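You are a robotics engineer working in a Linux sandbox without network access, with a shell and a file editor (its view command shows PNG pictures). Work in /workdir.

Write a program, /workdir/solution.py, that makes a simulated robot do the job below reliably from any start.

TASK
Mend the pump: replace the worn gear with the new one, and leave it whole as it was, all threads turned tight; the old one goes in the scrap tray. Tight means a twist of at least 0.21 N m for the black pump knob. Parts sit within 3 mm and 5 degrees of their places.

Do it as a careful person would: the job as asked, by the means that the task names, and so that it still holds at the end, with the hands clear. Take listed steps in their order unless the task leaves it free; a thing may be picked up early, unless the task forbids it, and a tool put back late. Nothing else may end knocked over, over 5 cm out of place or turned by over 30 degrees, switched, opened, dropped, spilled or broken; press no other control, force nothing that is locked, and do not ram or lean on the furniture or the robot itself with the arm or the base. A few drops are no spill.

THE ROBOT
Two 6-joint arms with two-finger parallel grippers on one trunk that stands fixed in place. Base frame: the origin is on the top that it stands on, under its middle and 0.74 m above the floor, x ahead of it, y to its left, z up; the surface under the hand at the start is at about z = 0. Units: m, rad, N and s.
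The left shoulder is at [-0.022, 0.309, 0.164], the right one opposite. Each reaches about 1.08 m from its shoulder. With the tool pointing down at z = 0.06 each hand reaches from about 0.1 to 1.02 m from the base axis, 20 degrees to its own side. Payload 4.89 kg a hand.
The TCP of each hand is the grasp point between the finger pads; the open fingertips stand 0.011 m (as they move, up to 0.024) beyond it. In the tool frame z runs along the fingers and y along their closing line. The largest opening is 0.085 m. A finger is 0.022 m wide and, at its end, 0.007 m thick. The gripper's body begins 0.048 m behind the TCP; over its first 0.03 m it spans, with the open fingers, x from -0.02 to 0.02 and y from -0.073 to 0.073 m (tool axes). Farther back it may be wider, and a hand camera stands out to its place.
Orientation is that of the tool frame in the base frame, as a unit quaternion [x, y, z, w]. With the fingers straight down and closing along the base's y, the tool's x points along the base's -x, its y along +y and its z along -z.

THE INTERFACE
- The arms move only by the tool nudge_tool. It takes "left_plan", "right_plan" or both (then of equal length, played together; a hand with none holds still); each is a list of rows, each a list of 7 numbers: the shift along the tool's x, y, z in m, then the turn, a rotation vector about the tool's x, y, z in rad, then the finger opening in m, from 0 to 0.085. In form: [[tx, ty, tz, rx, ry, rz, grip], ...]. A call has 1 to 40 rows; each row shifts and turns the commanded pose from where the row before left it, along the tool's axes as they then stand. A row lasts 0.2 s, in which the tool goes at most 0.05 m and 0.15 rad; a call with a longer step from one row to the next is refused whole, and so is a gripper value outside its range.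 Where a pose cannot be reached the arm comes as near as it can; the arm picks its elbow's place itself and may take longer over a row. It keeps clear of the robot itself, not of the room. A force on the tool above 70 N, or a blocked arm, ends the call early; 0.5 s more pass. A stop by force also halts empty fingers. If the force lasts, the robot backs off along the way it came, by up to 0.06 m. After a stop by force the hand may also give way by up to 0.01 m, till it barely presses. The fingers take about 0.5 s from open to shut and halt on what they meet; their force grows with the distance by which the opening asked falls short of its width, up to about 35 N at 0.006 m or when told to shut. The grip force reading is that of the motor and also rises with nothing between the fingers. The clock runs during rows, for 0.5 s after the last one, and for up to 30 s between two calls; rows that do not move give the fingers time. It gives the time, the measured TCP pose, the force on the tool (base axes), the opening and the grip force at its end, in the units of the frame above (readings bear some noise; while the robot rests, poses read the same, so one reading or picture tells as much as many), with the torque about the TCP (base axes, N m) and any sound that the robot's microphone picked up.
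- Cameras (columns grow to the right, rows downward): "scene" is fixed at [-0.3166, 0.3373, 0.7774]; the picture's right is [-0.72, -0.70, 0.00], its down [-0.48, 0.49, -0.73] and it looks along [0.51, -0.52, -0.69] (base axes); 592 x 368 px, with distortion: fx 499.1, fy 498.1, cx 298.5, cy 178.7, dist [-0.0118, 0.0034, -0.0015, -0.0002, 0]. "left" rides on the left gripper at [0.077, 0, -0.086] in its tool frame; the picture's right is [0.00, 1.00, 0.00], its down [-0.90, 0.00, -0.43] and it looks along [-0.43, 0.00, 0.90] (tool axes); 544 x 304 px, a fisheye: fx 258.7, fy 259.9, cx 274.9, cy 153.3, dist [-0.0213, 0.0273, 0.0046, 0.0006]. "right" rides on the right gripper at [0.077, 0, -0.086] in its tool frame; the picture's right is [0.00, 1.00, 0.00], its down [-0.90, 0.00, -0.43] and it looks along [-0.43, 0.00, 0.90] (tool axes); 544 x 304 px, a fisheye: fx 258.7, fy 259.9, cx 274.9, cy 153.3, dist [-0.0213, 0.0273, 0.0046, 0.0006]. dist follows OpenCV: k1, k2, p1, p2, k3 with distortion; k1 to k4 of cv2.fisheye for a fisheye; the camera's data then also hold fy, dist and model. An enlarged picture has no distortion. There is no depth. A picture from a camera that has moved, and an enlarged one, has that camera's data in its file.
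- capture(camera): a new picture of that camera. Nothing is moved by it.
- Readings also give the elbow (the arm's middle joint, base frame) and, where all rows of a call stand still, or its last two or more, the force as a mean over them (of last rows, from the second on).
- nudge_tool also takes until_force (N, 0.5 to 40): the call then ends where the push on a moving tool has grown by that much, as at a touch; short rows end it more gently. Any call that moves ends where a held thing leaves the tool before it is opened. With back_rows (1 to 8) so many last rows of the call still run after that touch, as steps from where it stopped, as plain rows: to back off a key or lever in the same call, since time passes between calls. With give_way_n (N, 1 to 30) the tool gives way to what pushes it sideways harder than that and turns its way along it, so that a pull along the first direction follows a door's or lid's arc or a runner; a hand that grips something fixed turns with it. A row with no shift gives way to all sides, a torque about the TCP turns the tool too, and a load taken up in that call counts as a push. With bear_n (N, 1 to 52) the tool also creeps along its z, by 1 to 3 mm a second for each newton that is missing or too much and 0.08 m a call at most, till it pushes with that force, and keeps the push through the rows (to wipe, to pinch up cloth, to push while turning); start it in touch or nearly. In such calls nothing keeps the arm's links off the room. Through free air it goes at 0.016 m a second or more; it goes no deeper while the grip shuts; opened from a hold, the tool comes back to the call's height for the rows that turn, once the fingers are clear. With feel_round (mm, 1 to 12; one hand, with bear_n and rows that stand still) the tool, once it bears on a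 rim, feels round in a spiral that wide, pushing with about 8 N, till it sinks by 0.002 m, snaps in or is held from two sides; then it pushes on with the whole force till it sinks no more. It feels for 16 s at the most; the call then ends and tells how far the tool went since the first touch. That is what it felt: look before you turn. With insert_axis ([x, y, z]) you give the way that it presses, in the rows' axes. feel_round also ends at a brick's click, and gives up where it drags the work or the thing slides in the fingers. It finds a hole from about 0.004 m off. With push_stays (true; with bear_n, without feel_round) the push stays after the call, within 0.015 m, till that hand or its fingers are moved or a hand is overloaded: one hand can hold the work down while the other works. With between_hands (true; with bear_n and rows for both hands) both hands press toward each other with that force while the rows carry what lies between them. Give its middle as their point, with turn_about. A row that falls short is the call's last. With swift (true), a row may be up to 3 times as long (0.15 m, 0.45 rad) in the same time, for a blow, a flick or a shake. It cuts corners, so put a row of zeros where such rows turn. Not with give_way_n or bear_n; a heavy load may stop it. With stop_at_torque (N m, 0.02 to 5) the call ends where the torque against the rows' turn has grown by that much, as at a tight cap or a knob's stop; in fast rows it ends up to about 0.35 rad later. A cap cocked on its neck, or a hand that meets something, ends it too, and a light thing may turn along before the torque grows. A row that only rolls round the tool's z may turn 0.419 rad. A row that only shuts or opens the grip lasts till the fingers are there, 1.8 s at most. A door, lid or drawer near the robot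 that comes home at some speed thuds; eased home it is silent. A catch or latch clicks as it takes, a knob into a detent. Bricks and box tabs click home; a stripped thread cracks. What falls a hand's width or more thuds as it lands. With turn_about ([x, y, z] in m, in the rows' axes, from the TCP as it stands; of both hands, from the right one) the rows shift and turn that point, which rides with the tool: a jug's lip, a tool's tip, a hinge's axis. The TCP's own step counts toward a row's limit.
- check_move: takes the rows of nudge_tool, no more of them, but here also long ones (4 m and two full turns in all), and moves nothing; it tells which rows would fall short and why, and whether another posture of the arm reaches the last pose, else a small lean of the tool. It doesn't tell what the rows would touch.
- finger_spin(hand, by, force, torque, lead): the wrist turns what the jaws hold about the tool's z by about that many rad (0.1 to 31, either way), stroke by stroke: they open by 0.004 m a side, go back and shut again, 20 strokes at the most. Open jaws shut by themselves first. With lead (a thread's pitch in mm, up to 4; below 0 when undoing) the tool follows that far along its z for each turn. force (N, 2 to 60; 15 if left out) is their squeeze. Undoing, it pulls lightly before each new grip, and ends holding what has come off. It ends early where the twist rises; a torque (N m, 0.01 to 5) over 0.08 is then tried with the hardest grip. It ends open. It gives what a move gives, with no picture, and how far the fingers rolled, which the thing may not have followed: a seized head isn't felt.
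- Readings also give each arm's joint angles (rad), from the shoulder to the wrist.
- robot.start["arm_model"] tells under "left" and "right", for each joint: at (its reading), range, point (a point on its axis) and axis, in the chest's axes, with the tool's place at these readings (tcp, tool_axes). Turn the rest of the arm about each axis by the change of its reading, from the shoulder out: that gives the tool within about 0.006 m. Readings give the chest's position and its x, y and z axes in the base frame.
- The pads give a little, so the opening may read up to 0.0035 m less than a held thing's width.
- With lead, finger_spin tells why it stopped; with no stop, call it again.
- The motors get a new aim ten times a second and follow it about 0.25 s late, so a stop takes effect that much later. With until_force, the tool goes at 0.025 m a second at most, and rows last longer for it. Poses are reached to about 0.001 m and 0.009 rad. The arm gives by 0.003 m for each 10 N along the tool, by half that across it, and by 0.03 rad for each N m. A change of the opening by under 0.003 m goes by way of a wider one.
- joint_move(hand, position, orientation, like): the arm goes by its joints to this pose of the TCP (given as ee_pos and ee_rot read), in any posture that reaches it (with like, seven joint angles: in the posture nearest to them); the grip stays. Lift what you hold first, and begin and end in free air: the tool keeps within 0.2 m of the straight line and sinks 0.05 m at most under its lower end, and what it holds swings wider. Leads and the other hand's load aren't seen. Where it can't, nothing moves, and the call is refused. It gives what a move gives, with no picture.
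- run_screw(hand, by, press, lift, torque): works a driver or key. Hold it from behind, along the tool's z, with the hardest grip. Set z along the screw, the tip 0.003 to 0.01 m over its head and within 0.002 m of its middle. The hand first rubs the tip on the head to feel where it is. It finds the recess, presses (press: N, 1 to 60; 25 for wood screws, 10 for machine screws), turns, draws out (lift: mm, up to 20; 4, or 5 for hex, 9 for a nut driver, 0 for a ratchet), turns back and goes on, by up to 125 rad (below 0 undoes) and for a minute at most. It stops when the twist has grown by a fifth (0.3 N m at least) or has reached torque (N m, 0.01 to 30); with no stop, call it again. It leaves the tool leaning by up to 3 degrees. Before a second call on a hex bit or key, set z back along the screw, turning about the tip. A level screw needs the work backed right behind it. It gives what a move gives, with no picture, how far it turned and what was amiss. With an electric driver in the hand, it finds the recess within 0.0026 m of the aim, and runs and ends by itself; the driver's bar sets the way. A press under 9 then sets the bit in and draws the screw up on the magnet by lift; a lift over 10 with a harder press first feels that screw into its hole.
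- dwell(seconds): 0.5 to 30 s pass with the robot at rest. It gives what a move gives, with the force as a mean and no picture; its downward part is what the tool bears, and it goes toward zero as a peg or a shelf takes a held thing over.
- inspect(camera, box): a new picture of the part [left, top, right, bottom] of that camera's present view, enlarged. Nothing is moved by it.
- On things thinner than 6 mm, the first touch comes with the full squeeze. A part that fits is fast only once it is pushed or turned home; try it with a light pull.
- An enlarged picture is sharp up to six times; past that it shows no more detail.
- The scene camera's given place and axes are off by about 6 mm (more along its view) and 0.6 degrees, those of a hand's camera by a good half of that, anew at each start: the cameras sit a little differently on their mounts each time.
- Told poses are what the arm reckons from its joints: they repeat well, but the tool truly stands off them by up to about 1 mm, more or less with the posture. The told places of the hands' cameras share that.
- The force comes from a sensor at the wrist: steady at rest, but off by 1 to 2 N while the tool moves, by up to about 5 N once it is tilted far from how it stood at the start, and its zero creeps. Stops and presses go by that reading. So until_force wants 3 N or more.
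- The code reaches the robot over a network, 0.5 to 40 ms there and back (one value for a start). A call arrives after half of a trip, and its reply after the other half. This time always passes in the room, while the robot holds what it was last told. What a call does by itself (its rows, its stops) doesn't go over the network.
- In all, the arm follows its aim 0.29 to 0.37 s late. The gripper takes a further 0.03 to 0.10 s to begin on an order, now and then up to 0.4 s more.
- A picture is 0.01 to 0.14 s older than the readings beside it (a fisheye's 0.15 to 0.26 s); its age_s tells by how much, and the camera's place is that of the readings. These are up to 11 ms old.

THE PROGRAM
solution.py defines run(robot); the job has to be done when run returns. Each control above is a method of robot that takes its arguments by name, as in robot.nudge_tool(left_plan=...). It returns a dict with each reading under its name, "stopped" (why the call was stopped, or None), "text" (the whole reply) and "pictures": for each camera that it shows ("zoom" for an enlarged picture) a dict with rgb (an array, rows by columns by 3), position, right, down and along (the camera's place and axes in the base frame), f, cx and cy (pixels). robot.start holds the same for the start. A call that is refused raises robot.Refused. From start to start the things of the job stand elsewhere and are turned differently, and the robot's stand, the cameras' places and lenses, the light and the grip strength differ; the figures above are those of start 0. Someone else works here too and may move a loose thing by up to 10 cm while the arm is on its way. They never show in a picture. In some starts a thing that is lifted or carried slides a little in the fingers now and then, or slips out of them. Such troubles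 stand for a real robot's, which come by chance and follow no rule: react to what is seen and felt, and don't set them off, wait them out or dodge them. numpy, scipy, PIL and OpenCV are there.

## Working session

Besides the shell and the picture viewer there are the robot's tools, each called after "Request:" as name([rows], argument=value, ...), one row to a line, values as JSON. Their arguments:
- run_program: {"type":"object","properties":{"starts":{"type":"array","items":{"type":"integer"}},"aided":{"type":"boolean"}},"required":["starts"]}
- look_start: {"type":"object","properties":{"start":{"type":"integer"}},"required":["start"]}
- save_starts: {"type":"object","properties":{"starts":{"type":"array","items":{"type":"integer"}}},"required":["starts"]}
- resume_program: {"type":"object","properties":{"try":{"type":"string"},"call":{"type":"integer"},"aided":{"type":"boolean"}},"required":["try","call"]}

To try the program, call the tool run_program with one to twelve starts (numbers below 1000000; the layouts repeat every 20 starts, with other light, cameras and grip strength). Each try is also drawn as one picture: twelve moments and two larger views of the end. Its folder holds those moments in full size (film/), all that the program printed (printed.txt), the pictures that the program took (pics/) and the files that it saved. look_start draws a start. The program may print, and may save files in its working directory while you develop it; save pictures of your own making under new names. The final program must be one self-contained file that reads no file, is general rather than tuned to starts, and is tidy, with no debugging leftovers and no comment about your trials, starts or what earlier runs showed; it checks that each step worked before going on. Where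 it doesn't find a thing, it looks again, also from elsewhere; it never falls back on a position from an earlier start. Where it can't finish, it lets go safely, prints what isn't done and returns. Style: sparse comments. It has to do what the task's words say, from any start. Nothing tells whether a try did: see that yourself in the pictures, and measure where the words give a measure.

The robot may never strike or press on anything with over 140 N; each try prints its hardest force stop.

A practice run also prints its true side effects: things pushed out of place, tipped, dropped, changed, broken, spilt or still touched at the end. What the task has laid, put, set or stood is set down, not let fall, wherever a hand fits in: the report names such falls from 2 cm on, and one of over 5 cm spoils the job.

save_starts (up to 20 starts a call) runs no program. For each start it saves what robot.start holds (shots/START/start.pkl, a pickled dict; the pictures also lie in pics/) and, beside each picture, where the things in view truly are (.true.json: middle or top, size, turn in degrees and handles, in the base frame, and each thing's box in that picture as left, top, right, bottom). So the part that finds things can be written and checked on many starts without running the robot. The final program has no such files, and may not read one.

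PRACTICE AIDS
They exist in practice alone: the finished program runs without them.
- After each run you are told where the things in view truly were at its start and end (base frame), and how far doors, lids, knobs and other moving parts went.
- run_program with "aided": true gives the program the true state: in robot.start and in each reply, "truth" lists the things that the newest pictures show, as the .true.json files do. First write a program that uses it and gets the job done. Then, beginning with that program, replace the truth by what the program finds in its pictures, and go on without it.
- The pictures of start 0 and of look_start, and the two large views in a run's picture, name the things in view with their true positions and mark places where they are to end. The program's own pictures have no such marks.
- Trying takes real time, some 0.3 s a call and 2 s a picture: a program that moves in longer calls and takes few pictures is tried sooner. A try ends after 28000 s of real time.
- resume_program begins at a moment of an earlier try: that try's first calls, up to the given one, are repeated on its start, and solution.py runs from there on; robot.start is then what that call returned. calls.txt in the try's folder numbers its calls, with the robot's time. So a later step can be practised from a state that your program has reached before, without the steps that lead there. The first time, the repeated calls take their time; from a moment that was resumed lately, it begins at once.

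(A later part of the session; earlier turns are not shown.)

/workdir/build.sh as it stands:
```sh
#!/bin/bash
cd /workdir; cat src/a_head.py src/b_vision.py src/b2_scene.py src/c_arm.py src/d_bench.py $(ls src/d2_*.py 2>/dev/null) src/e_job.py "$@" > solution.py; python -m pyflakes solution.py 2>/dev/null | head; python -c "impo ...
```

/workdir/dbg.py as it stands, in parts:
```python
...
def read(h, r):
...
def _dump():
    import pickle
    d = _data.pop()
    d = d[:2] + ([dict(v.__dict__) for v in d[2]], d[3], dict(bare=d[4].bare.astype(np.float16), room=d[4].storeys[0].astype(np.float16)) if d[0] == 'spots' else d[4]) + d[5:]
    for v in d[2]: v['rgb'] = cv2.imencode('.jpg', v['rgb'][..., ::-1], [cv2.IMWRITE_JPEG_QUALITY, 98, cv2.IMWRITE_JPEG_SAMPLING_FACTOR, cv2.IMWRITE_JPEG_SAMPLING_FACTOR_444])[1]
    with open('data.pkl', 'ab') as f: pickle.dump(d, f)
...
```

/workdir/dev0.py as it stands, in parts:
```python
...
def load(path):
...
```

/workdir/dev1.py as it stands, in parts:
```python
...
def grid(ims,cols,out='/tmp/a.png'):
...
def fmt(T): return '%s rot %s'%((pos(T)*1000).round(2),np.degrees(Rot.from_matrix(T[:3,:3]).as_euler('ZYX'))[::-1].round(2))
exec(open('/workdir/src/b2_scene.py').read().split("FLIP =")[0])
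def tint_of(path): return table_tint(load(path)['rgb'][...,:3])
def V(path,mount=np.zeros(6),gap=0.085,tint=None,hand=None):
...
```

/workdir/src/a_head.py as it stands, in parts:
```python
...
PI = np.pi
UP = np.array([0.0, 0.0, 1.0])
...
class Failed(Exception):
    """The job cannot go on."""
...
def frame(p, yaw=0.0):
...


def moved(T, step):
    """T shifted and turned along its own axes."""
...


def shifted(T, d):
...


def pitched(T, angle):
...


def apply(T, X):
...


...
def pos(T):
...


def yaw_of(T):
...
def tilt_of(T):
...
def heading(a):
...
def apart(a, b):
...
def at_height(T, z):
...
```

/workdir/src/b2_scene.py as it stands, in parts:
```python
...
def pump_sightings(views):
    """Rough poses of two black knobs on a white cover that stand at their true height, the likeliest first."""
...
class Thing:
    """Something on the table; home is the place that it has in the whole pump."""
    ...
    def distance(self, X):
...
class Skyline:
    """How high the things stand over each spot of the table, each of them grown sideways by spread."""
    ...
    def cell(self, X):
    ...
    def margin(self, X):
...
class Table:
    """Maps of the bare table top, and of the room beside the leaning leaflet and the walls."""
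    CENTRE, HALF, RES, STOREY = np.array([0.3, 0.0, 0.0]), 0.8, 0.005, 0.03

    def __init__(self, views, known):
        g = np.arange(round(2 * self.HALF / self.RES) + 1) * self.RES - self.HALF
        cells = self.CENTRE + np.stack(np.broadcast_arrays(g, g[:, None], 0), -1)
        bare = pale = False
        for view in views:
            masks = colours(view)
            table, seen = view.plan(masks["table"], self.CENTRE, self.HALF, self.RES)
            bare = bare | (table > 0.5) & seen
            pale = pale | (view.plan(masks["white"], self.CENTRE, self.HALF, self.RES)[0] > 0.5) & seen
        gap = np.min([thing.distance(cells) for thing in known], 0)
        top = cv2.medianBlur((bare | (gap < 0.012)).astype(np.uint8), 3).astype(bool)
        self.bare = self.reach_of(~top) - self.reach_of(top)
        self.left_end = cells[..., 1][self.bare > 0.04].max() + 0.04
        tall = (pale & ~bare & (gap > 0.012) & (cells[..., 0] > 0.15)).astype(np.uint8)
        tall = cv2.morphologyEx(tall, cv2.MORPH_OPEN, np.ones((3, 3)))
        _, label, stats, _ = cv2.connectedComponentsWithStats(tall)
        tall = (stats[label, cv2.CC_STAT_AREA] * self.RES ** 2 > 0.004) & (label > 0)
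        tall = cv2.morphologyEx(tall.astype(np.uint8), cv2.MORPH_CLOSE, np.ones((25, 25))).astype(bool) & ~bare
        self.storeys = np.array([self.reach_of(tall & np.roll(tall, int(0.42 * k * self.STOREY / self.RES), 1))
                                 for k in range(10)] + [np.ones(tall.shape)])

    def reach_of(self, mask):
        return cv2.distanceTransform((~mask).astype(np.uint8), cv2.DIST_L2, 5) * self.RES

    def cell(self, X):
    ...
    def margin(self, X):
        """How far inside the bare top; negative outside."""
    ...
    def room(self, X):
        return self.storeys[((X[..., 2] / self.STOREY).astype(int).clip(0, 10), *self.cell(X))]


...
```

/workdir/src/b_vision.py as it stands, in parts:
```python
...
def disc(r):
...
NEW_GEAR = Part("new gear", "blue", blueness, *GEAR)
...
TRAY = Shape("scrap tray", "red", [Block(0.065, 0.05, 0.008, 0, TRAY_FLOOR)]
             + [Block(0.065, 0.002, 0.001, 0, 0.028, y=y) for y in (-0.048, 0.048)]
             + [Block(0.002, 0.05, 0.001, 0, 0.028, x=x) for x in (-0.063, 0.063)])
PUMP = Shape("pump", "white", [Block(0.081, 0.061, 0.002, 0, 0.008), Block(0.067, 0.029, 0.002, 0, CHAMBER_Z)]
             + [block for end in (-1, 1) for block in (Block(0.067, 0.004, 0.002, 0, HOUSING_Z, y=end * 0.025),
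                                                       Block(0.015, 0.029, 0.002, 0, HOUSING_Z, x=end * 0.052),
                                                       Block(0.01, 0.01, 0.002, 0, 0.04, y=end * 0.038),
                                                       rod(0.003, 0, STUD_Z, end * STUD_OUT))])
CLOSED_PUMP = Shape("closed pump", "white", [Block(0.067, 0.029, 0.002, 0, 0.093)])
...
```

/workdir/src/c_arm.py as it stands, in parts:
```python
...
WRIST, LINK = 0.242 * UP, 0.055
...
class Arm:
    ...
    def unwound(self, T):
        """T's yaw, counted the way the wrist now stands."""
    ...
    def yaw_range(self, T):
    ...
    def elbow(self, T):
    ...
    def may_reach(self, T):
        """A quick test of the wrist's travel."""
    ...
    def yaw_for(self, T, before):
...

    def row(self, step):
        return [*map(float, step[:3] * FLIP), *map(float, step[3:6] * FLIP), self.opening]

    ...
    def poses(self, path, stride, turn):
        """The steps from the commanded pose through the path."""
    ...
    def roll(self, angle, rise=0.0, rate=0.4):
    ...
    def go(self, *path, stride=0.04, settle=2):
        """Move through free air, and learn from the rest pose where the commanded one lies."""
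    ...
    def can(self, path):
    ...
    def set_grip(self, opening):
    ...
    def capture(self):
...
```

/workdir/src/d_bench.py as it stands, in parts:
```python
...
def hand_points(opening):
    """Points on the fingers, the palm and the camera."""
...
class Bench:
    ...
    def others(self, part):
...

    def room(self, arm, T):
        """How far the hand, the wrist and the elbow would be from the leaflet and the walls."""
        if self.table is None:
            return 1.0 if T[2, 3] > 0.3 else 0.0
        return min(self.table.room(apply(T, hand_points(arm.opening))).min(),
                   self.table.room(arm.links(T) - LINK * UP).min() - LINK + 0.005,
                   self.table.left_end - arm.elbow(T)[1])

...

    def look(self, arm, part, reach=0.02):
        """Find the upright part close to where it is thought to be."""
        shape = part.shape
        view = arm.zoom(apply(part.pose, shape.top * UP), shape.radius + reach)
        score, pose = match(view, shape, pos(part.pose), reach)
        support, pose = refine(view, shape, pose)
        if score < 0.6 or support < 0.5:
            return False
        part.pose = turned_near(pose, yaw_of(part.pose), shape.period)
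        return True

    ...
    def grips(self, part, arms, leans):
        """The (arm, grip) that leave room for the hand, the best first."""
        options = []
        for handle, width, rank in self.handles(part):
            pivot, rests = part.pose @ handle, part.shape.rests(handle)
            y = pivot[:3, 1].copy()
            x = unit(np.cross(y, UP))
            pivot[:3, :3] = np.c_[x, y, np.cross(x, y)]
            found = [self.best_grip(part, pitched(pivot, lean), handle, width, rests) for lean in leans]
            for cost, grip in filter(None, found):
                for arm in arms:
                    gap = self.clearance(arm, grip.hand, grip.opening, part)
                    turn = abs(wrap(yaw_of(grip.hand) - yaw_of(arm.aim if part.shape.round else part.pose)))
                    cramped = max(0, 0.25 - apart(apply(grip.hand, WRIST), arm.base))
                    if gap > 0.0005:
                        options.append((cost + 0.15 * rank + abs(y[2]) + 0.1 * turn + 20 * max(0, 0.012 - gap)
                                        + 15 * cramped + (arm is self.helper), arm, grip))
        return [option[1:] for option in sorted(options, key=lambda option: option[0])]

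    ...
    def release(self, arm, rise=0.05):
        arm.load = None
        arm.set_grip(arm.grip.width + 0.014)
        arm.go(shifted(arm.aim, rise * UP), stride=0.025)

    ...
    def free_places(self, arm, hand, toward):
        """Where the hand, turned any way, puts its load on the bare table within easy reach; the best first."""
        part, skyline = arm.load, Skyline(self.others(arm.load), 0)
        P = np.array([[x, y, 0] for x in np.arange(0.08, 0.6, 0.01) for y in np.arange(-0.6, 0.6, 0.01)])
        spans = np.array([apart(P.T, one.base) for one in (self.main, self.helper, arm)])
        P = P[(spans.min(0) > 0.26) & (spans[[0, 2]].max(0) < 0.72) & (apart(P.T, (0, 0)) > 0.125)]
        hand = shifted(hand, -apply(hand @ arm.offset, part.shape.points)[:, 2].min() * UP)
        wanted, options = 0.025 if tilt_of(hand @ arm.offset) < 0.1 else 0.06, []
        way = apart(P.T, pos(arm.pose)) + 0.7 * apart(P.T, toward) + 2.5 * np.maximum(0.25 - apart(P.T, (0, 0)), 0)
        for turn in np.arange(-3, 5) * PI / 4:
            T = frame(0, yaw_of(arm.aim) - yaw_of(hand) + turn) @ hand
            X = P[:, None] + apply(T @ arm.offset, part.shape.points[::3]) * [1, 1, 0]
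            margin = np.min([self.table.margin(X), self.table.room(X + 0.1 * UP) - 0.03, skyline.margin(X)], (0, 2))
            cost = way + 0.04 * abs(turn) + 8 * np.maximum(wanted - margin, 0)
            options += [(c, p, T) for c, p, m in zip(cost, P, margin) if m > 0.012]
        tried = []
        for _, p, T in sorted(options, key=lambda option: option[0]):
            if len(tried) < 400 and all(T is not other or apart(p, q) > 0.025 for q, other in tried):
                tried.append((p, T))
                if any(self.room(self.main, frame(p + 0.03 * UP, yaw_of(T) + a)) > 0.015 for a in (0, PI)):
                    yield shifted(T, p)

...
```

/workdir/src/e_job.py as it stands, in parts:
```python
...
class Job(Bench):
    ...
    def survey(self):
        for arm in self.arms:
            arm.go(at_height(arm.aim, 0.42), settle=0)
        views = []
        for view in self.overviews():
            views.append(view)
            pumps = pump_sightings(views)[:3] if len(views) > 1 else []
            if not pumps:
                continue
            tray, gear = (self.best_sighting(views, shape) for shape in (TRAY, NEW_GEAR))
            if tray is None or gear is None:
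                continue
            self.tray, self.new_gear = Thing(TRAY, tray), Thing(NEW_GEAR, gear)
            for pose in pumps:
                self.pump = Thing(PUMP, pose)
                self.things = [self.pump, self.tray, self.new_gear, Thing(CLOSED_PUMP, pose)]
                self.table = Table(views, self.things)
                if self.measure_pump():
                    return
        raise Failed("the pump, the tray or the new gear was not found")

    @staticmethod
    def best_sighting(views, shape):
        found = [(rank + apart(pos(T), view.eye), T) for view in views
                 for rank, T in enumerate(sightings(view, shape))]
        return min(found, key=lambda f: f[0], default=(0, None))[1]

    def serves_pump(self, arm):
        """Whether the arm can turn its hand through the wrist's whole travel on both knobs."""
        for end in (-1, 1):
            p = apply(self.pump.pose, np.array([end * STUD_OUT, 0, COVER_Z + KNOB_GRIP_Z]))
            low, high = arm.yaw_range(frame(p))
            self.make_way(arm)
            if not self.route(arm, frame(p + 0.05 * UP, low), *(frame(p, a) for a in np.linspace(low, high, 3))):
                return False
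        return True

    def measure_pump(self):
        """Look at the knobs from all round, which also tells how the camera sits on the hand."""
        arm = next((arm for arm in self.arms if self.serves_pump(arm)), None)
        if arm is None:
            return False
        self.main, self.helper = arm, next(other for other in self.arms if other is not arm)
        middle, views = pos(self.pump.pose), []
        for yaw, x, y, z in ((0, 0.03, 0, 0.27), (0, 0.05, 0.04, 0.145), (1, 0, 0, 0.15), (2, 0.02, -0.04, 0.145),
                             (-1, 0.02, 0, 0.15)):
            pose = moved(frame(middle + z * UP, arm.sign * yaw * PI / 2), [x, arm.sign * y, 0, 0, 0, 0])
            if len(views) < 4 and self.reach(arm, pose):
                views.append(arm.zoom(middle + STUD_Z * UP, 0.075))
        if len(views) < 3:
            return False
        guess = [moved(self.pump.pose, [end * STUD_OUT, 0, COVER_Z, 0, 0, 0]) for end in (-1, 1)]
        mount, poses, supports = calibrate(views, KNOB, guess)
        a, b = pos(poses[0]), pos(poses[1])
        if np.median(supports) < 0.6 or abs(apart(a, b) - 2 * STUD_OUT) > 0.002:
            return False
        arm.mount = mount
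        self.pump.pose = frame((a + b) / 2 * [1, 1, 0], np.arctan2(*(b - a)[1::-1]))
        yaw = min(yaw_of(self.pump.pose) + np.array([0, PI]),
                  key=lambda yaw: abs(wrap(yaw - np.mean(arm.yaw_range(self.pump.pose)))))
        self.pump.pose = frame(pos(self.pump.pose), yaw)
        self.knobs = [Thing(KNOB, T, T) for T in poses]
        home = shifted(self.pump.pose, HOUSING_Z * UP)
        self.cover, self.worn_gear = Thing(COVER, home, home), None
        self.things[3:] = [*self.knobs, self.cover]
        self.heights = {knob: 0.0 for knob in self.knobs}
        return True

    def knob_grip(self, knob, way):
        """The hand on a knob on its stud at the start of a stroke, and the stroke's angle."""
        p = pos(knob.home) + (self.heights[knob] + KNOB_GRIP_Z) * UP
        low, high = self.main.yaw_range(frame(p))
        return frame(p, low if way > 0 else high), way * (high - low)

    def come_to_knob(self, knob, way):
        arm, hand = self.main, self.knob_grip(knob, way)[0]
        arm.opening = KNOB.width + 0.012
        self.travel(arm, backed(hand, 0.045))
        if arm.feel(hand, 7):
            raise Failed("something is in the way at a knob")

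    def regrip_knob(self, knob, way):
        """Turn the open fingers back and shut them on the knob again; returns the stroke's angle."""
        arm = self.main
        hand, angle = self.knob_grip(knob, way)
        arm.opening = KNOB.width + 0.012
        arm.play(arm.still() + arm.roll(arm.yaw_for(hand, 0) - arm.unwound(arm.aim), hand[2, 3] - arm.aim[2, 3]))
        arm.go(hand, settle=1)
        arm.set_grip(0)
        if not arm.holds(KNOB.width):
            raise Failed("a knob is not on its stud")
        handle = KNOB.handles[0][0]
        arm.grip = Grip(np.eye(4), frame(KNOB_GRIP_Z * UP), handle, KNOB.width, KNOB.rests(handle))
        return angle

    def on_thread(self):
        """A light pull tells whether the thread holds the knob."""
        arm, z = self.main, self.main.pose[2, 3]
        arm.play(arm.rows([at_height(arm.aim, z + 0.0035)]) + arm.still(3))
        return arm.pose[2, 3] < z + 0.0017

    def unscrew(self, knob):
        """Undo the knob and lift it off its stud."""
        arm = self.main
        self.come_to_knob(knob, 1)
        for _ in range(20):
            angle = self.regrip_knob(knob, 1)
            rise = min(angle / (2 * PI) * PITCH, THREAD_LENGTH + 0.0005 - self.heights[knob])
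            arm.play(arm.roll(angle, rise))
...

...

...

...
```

```bash
cd /workdir && cat > t12.py <<'E'
from dev1 import *
import glob,sys
def truth(s):
    t=json.load(open(f'shots/{s}/pics/000_scene.true.json')); t=t if isinstance(t,list) else t['things']
    return {x['name']:x for x in t if 'centre' in x}
ims=[]
for run in ['013_start3','013_start16','013_start0','013_start13','012_start1','012_start7','012_start9','012_start10','011_start2','011_start4','011_start6','011_start8']:
    s=int(run.split('start')[1]); t=truth(s)
    fs=[sorted(f for f in glob.glob(f'runs/{run}/pics/*_{c}.png') if '000_' not in f)[0] for c in('right','left')]
    views=[V(f,tint=tint_of(f)) for f in fs]
    P=lambda n:frame(np.array(t[n]['centre'])*[1,1,0],np.radians(t[n]['yaw']))
    c=[v for k,v in t.items() if 'cover' in k][0]; pp=frame(np.array(c['centre'])*[1,1,0],np.radians(c['yaw']))
    known=[Thing(PUMP,pp),Thing(CLOSED_PUMP,pp)]+[Thing(sh,P(n)) for sh,n in((TRAY,'scrap tray'),(NEW_GEAR,'new gear')) if n in t]
    tb=Table(views,known)
    g=np.arange(400)*0.002
    X=np.stack(np.broadcast_arrays(0.8-g[:,None],0.4-g[None,:],0.0),-1)
    im=np.zeros((400,400,3),np.uint8); im[...,1]=(tb.margin(X)>0)*120; im[...,0]=(tb.room(X)<=0)*150; im[...,2]=(tb.room(X+0.2*UP)<=0)*200
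    if 'leaflet' in t:
        L=P('leaflet'); L=L if L[0,1]>0 else moved(L,[0,0,0,0,0,PI])
        for z in(0,0.2):
            e=apply(L,np.array([[-.21,-.0965+.51*z,0],[.21,-.0965+.51*z,0]])); cv2.line(im,*[(int((0.4-p[1])/0.002),int((0.8-p[0])/0.002)) for p in e],(255,255,255),1)
        out=[]
        for z in (0.01,0.08,0.2):
            Y=apply(L,np.array([[x,-.0965+.51*z-0.03,z] for x in(-.18,-.09,0,.09,.18)])); out.append(((tb.room(Y)-0.03)*1000).round())
        print(run,t['leaflet']['size'],*out)
    ims.append(im)
grid(ims,4)
E
PYTHONPATH=.:$PYTHONPATH python t12.py
```

```text
013_start3 [0.42, 0.193, 0.265] [-0. -3. -1. -3. -1.] [-14. -10. -14. -10. -14.] [-20. -25. -25. -25. -30.]
013_start16 [0.42, 0.193, 0.265] [-5. -5. -4. -5. -8.] [-15. -15. -20. -16. -19.] [-25. -25. -30. -30. -30.]
013_start0 [0.42, 0.193, 0.265] [-4. -0. -5. -5. -5.] [-14. -10. -15. -15. -15.] [-23. -20. -25. -25. -25.]
013_start13 [0.42, 0.193, 0.265] [ 6.  3.  5.  5. 35.] [-5. -8. -5. -5. 30.] [-20. -19. -15. -16.  17.]
012_start1 [0.42, 0.193, 0.265] [-3. -4. -5. -5. -4.] [-15. -15. -15. -19. -15.] [-10. -25. -25. -30. -25.]
012_start7 [0.42, 0.193, 0.265] [ 1.  1.  5. 10. -0.] [-10.  -5.  -8.  -0. -12.] [-20. -19. -20. -10. -25.]
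012_start9 [0.42, 0.193, 0.265] [-3. -3. -0. -3. -5.] [-14. -14. -10. -14. -15.] [-23. -23. -20. -23. -25.]
012_start10 [0.42, 0.193, 0.265] [28. -5. -5. -5. -5.] [ 28. -15. -15. -15. -16.] [ 31. -25. -25. -25. -25.]
011_start2 [0.42, 0.193, 0.265] [-5. -5. -3. -0. -5.] [-16. -15. -15. -10. -15.] [-25. -25. -25. -25. -25.]
011_start4 [0.42, 0.193, 0.265] [-5.  5. -5. -0. -5.] [-16.  -5. -15. -12. -15.] [-30. -15. -25. -25. -25.]
011_start6 [0.42, 0.193, 0.265] [ 1. -0. -0. -0. -3.] [-10. -10. -10. -10. -14.] [-25. -20. -20. -20. -25.]
011_start8 [0.42, 0.193, 0.265] [ 3. -0. -0. -0. -0.] [ -8. -10. -10. -10. -10.] [-19. -20. -20. -25. -20.]
```

View /tmp/a.png

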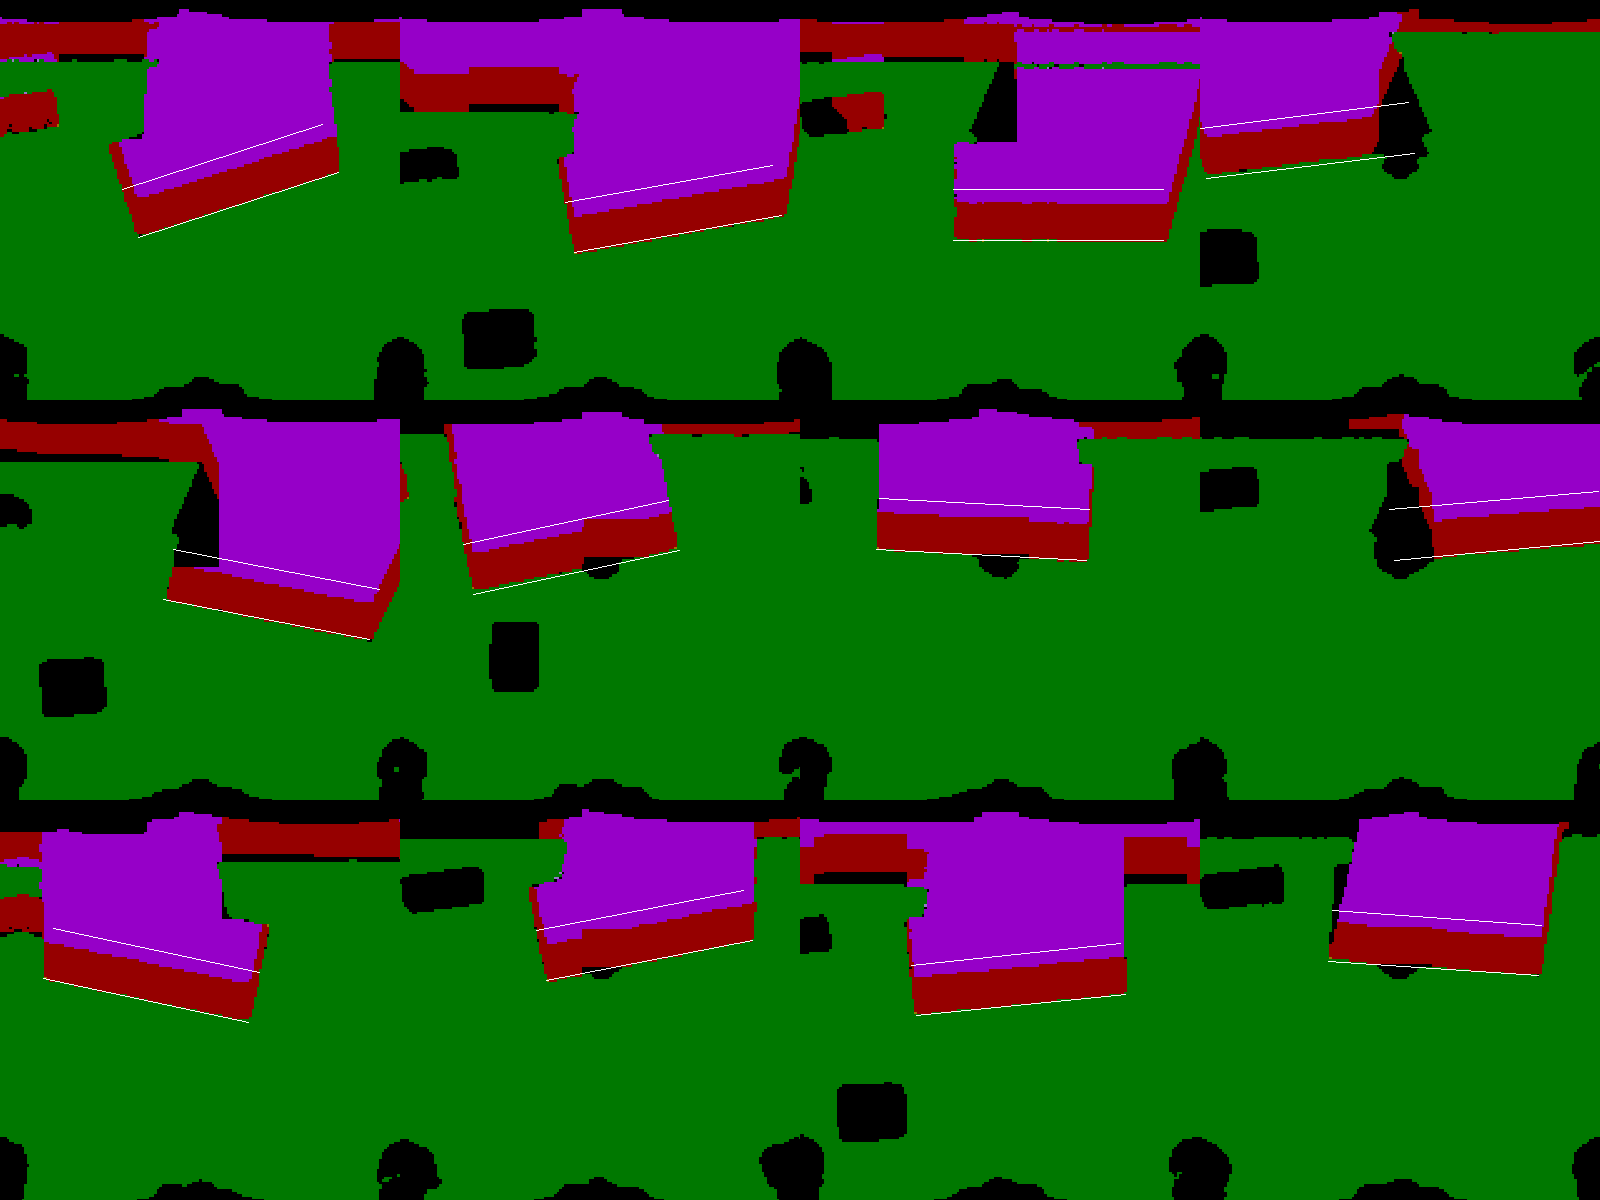

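```bash
cd /workdir && cp -r src old/src_v3 && python - <<'E'
import re
def sub(path, a, b):
    s=open(path).read(); assert s.count(a)==1,(path,a,s.count(a)); open(path,'w').write(s.replace(a,b))
p='src/b2_scene.py'
sub(p,"CENTRE, HALF, RES, STOREY = np.array([0.3, 0.0, 0.0]), 0.8, 0.005, 0.03","CENTRE, HALF, RES = np.array([0.3, 0.0, 0.0]), 0.8, 0.004\n    LEAN, HEIGHT = 0.5, 0.28")
sub(p,"""        self.bare = self.reach_of(~top) - self.reach_of(top)
        self.left_end = cells[..., 1][self.bare > 0.04].max() + 0.04
""","""        self.bare = -self.distance_from(top)
        self.left_end = cells[..., 1][self.bare > 0.04].max() + 0.028
""")
sub(p,"""np.ones((25, 25))).astype(bool) & ~bare
        self.storeys = np.array([self.reach_of(tall & np.roll(tall, int(0.42 * k * self.STOREY / self.RES), 1))
                                 for k in range(10)] + [np.ones(tall.shape)])

    def reach_of(self, mask):
        return cv2.distanceTransform((~mask).astype(np.uint8), cv2.DIST_L2, 5) * self.RES
""","""np.ones((31, 31))).astype(bool) & ~bare
        self.free = self.distance_from(tall)

    def distance_from(self, mask):
        outside, inside = (cv2.distanceTransform(m.astype(np.uint8), cv2.DIST_L2, 5) for m in (~mask, mask))
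        return (outside - inside) * self.RES
""")
sub(p,"""        return self.storeys[((X[..., 2] / self.STOREY).astype(int).clip(0, 10), *self.cell(X))]
""","""        foot = X - self.LEAN * X[..., 2:] * heading(0)
        return np.where(X[..., 2] > self.HEIGHT, 1, np.maximum(self.free[self.cell(X)], self.free[self.cell(foot)]))
""")
p='src/c_arm.py'
sub(p,"""    def row(self, step):""","""    def upright_at(self, p, yaw):
        \"\"\"The upright hand at p, turned as near to this unwound yaw as the wrist allows.\"\"\"
        return frame(p, np.clip(yaw, *self.yaw_range(frame(p))))

    def row(self, step):""")
p='src/d_bench.py'
s=open(p).read()
a=s.index("    def room(self, arm, T):"); b=s.index("    def look(self, arm, part")
s=s[:a]+'''    @staticmethod
    def bulk(arm, opening=None):
        """Points on the hand and its load."""
        X = hand_points(opening or arm.opening or arm.grip.width)
        return np.vstack([X, apply(arm.offset, arm.load.shape.points)]) if arm.load else X

    def room(self, arm, T, opening=None):
        """How far the hand, its load, the wrist and the elbow would be from the leaflet and the walls."""
        if self.table is None:
            return 1.0 if T[2, 3] > 0.3 else 0.0
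        return min(self.table.room(apply(T, self.bulk(arm, opening))).min(),
                   self.table.room(arm.links(T) - LINK * UP).min() - LINK + 0.005,
                   self.table.left_end - arm.elbow(T)[1])

    def clearance(self, arm, T, opening, part):
        """How far the open hand and the wrist would be from everything but the part."""
        X, links = apply(T, hand_points(opening)), arm.links(T)
        room = self.room(arm, T, opening)
        return min([0.002 + 0.4 * room, links[:, 2].min() - LINK - 0.01]
                   + [min(thing.distance(X).min(), thing.distance(links).min() - LINK) for thing in self.others(part)])

    def arc(self, arm, stations, floor):
        """The lowest path by way of the stations that takes the hand and its load over the things, or None."""
        line, X = [arm.aim, *arm.poses(stations, 0.005, 0.04)], self.bulk(arm)
        skyline = Skyline(self.others(arm.load), 0.008 if arm.load else 0.016)
        margin, ball = 0.012 if arm.load else 0.025, np.c_[disc(0.04)[::8], np.full(6, -LINK)]
        gaps = [min(skyline.gap(apply(T, X)), skyline.gap(arm.links(T)[:, None] + ball)) for T in line]
        z = maximum_filter1d([max(T[2, 3] + max(margin - gap, 0), floor) for T, gap in zip(line, gaps)], 3)
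        z = np.minimum(np.maximum.accumulate(z), np.maximum.accumulate(z[::-1])[::-1])
        run = np.arange(len(line)) * 0.005
        z = (z - 3 * np.abs(run[:, None] - run)).max(1)
        corners = cv2.approxPolyDP(np.c_[run, z].astype(np.float32), 0.002, False)[:, 0, 0] / 0.005
        turns = [len(list(arm.poses(stations[:k], 0.005, 0.04))) for k in range(1, len(stations))]
        path = [at_height(line[i], z[i]) for i in sorted({*np.round(corners).astype(int), *turns})]
        least = min(ROOM, self.room(arm, line[0]), self.room(arm, line[-1])) - 0.002
        if any(self.room(arm, at_height(T, h)) < least for T, h in zip(line[4::4], z[4::4])):
            return None
        return path + [stations[-1]]

    def way_out(self, arm, T):
        """The pose in which a hand that leans low over the table comes upright, as a path; else an empty one."""
        if tilt_of(T) < 0.15 or T[2, 3] > 0.3:
            return []
        P = np.linspace(pos(T), apply(T, WRIST), 9)
        P[:, 2] = max(T[2, 3], 0.16)
        ease = np.min([0 * P[:, 0], apart(P.T, (0, 0)) - 0.16, self.table.room(P) - 0.09]
                      + [apart(P.T, one.base) - 0.27 for one in self.arms], 0)
        return [arm.upright_at(P[np.argmax(ease)], arm.yaw_for(T, 0))]

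    def straighten(self, arm):
        way = self.way_out(arm, arm.aim)
        if way:
            arm.go(*(self.arc(arm, way, 0) or way), stride=0.02, settle=1)

    def route(self, arm, goal, *then):
        """A clear path to the goal that the arm can go, and can go on from and come out of again; or None."""
        last = (goal, *then)[-1]
        if not arm.may_reach(goal) or min(apart(apply(last, WRIST), one.base) for one in self.arms) < 0.19:
            return None
        out = self.way_out(arm, last)
        then = [*then, shifted(last, 0.05 * UP), *out] if out else list(then)
        if min(self.room(arm, T) for T in (goal, *then)) < (-0.004 if then else ROOM):
            return None
        yaw, refusals = arm.unwound(arm.aim), 0
        via = [0.25, -0.1 * arm.sign, min(arm.aim[2, 3], goal[2, 3])]
        detours = [], [arm.upright_at(via, yaw), arm.upright_at(via, arm.yaw_for(goal, yaw))]
        for floor in (0.0, 0.155) if arm.load else (0.085, 0.36):
            for k in range(refusals, 2):
                path = self.arc(arm, detours[k] + [goal], floor)
                if path and arm.can(path + then):
                    return path
                refusals = k + 1 if path else refusals
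        return None

    def reach(self, arm, goal, *then):
        """Go to the goal if the arm can, and can go on from there."""
        self.make_way(arm)
        self.straighten(arm)
        path = self.route(arm, goal, *then)
        if path and not arm.go(*path, stride=0.02 if arm.load else 0.045):
            raise Failed(f"the {arm.side} arm was stopped on its way")
        return path is not None

    def travel(self, arm, goal, *then):
        if not self.reach(arm, goal, *then):
            raise Failed(f"the {arm.side} arm has no clear way")

    def make_way(self, arm):
        other = self.helper if arm is self.main else self.main
        rest = frame([0.33, -0.3 * other.sign, 0.6])
        if apart(pos(other.pose), pos(rest)) > 0.03 or other.pose[2, 3] < 0.57:
            self.straighten(other)
            path = [at_height(other.aim, max(0.36, other.aim[2, 3])),
                    other.upright_at([0.33, -0.24 * other.sign, 0.42], other.unwound(other.aim)), rest]
            if not any(other.go(*path[k:], stride=0.049) for k in range(2)):
                raise Failed(f"the {other.side} arm cannot make way")

    def overviews(self, order=(0, 0, 1, 1, 0, 1)):
        """Pictures of the whole table, by the main arm (0) and the helper (1), each from a new lookout."""
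        lookouts = [iter([(0.24, 0.28), (0.03, 0.45), (-0.15, 0.4)]) for _ in self.arms]
        for k in order:
            arm, (y, lean) = (self.main, self.helper)[k], next(lookouts[k])
            arm.opening = 0.085
            if self.reach(arm, pitched(frame([0.33, -y * arm.sign, 0.42]), lean)):
                yield arm.capture()

'''+s[b:]
open(p,'w').write(s)
sub(p,"SLID = ","ROOM = 0.016\nSLID = ")
sub(p,"""            for cost, grip in filter(None, found):
                for arm in arms:
                    gap = self.clearance(arm, grip.hand, grip.opening, part)
""","""            for cost, grip in filter(None, found):
                if self.clearance(arms[0], grip.hand, grip.opening, part) < 0.002:
                    grip.opening, cost = width + 0.009, cost + 0.3
                for arm in arms:
                    gap = self.clearance(arm, grip.hand, grip.opening, part)
""")
sub(p,"""        arm.load = None
        arm.set_grip(arm.grip.width + 0.014)""","""        arm.load = None
        arm.set_grip(min(arm.grip.width + 0.014, arm.grip.opening))""")
sub(p,"""                if any(self.room(self.main, frame(p + 0.03 * UP, yaw_of(T) + a)) > 0.015 for a in (0, PI)):""",
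"""                if any(self.room(self.main, frame(p + 0.03 * UP, yaw_of(T) + a), 0.07) > ROOM for a in (0, PI)):""")
p='src/e_job.py'
sub(p,"pumps = pump_sightings(views)[:3] if len(views) > 1 else []","pumps = pump_sightings(views)[:3] if len(views) > 2 else []")
sub('dbg.py',"room=d[4].storeys[0].astype","room=d[4].free.astype")
E
sed -i "s/for c in('right','left')\]/for c in('right','left')]/" t12.py; PYTHONPATH=.:$PYTHONPATH python t12.py | cut -c1-130
```

```text
013_start3 [0.42, 0.193, 0.265] [4. 4. 4. 4. 4.] [ 0.  0. -0.  0. -0.] [-2. -1. -0. -1. -4.]
013_start16 [0.42, 0.193, 0.265] [-2. -2. -2. -2.  0.] [-2. -2. -4. -2. -0.] [-5. -4. -6. -5. -6.]
013_start0 [0.42, 0.193, 0.265] [3. 5. 2. 2. 2.] [-1.  2. -2. -2. -2.] [-1.  2. -2. -2. -2.]
013_start13 [0.42, 0.193, 0.265] [10. 10.  8. 10. 40.] [10. 10.  7. 10. 37.] [10.  9.  6.  6. 31.]
012_start1 [0.42, 0.193, 0.265] [ 4.  2. -1.  2.  0.] [ 2. -0. -2. -0. -1.] [-1. -2. -4. -2. -2.]
012_start7 [0.42, 0.193, 0.265] [10.  7.  5. 14.  6.] [ 8.  6.  4. 14.  4.] [ 6.  4.  0. 14.  2.]
012_start9 [0.42, 0.193, 0.265] [ 4.  2.  2. -2. -2.] [ 4.  2.  2. -2. -2.] [-1. -2.  2. -2. -2.]
012_start10 [0.42, 0.193, 0.265] [28.  2.  0. -2. -0.] [31.  2. -0. -2. -1.] [34. -0. -1. -2. -2.]
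011_start2 [0.42, 0.193, 0.265] [-0.  2. -1.  2.  4.] [-2.  2. -2.  0.  3.] [-2. -1. -4. -2.  2.]
011_start4 [0.42, 0.193, 0.265] [-1. 10.  2.  0.  0.] [-4. 10. -0. -1. -0.] [-6.  8. -2. -4. -4.]
011_start6 [0.42, 0.193, 0.265] [6. 4. 5. 6. 0.] [ 6.  4.  4.  2. -0.] [ 2.  2.  4.  2. -2.]
011_start8 [0.42, 0.193, 0.265] [9. 2. 6. 2. 5.] [4. 2. 6. 2. 4.] [ 4.  2.  2.  2. -0.]
```

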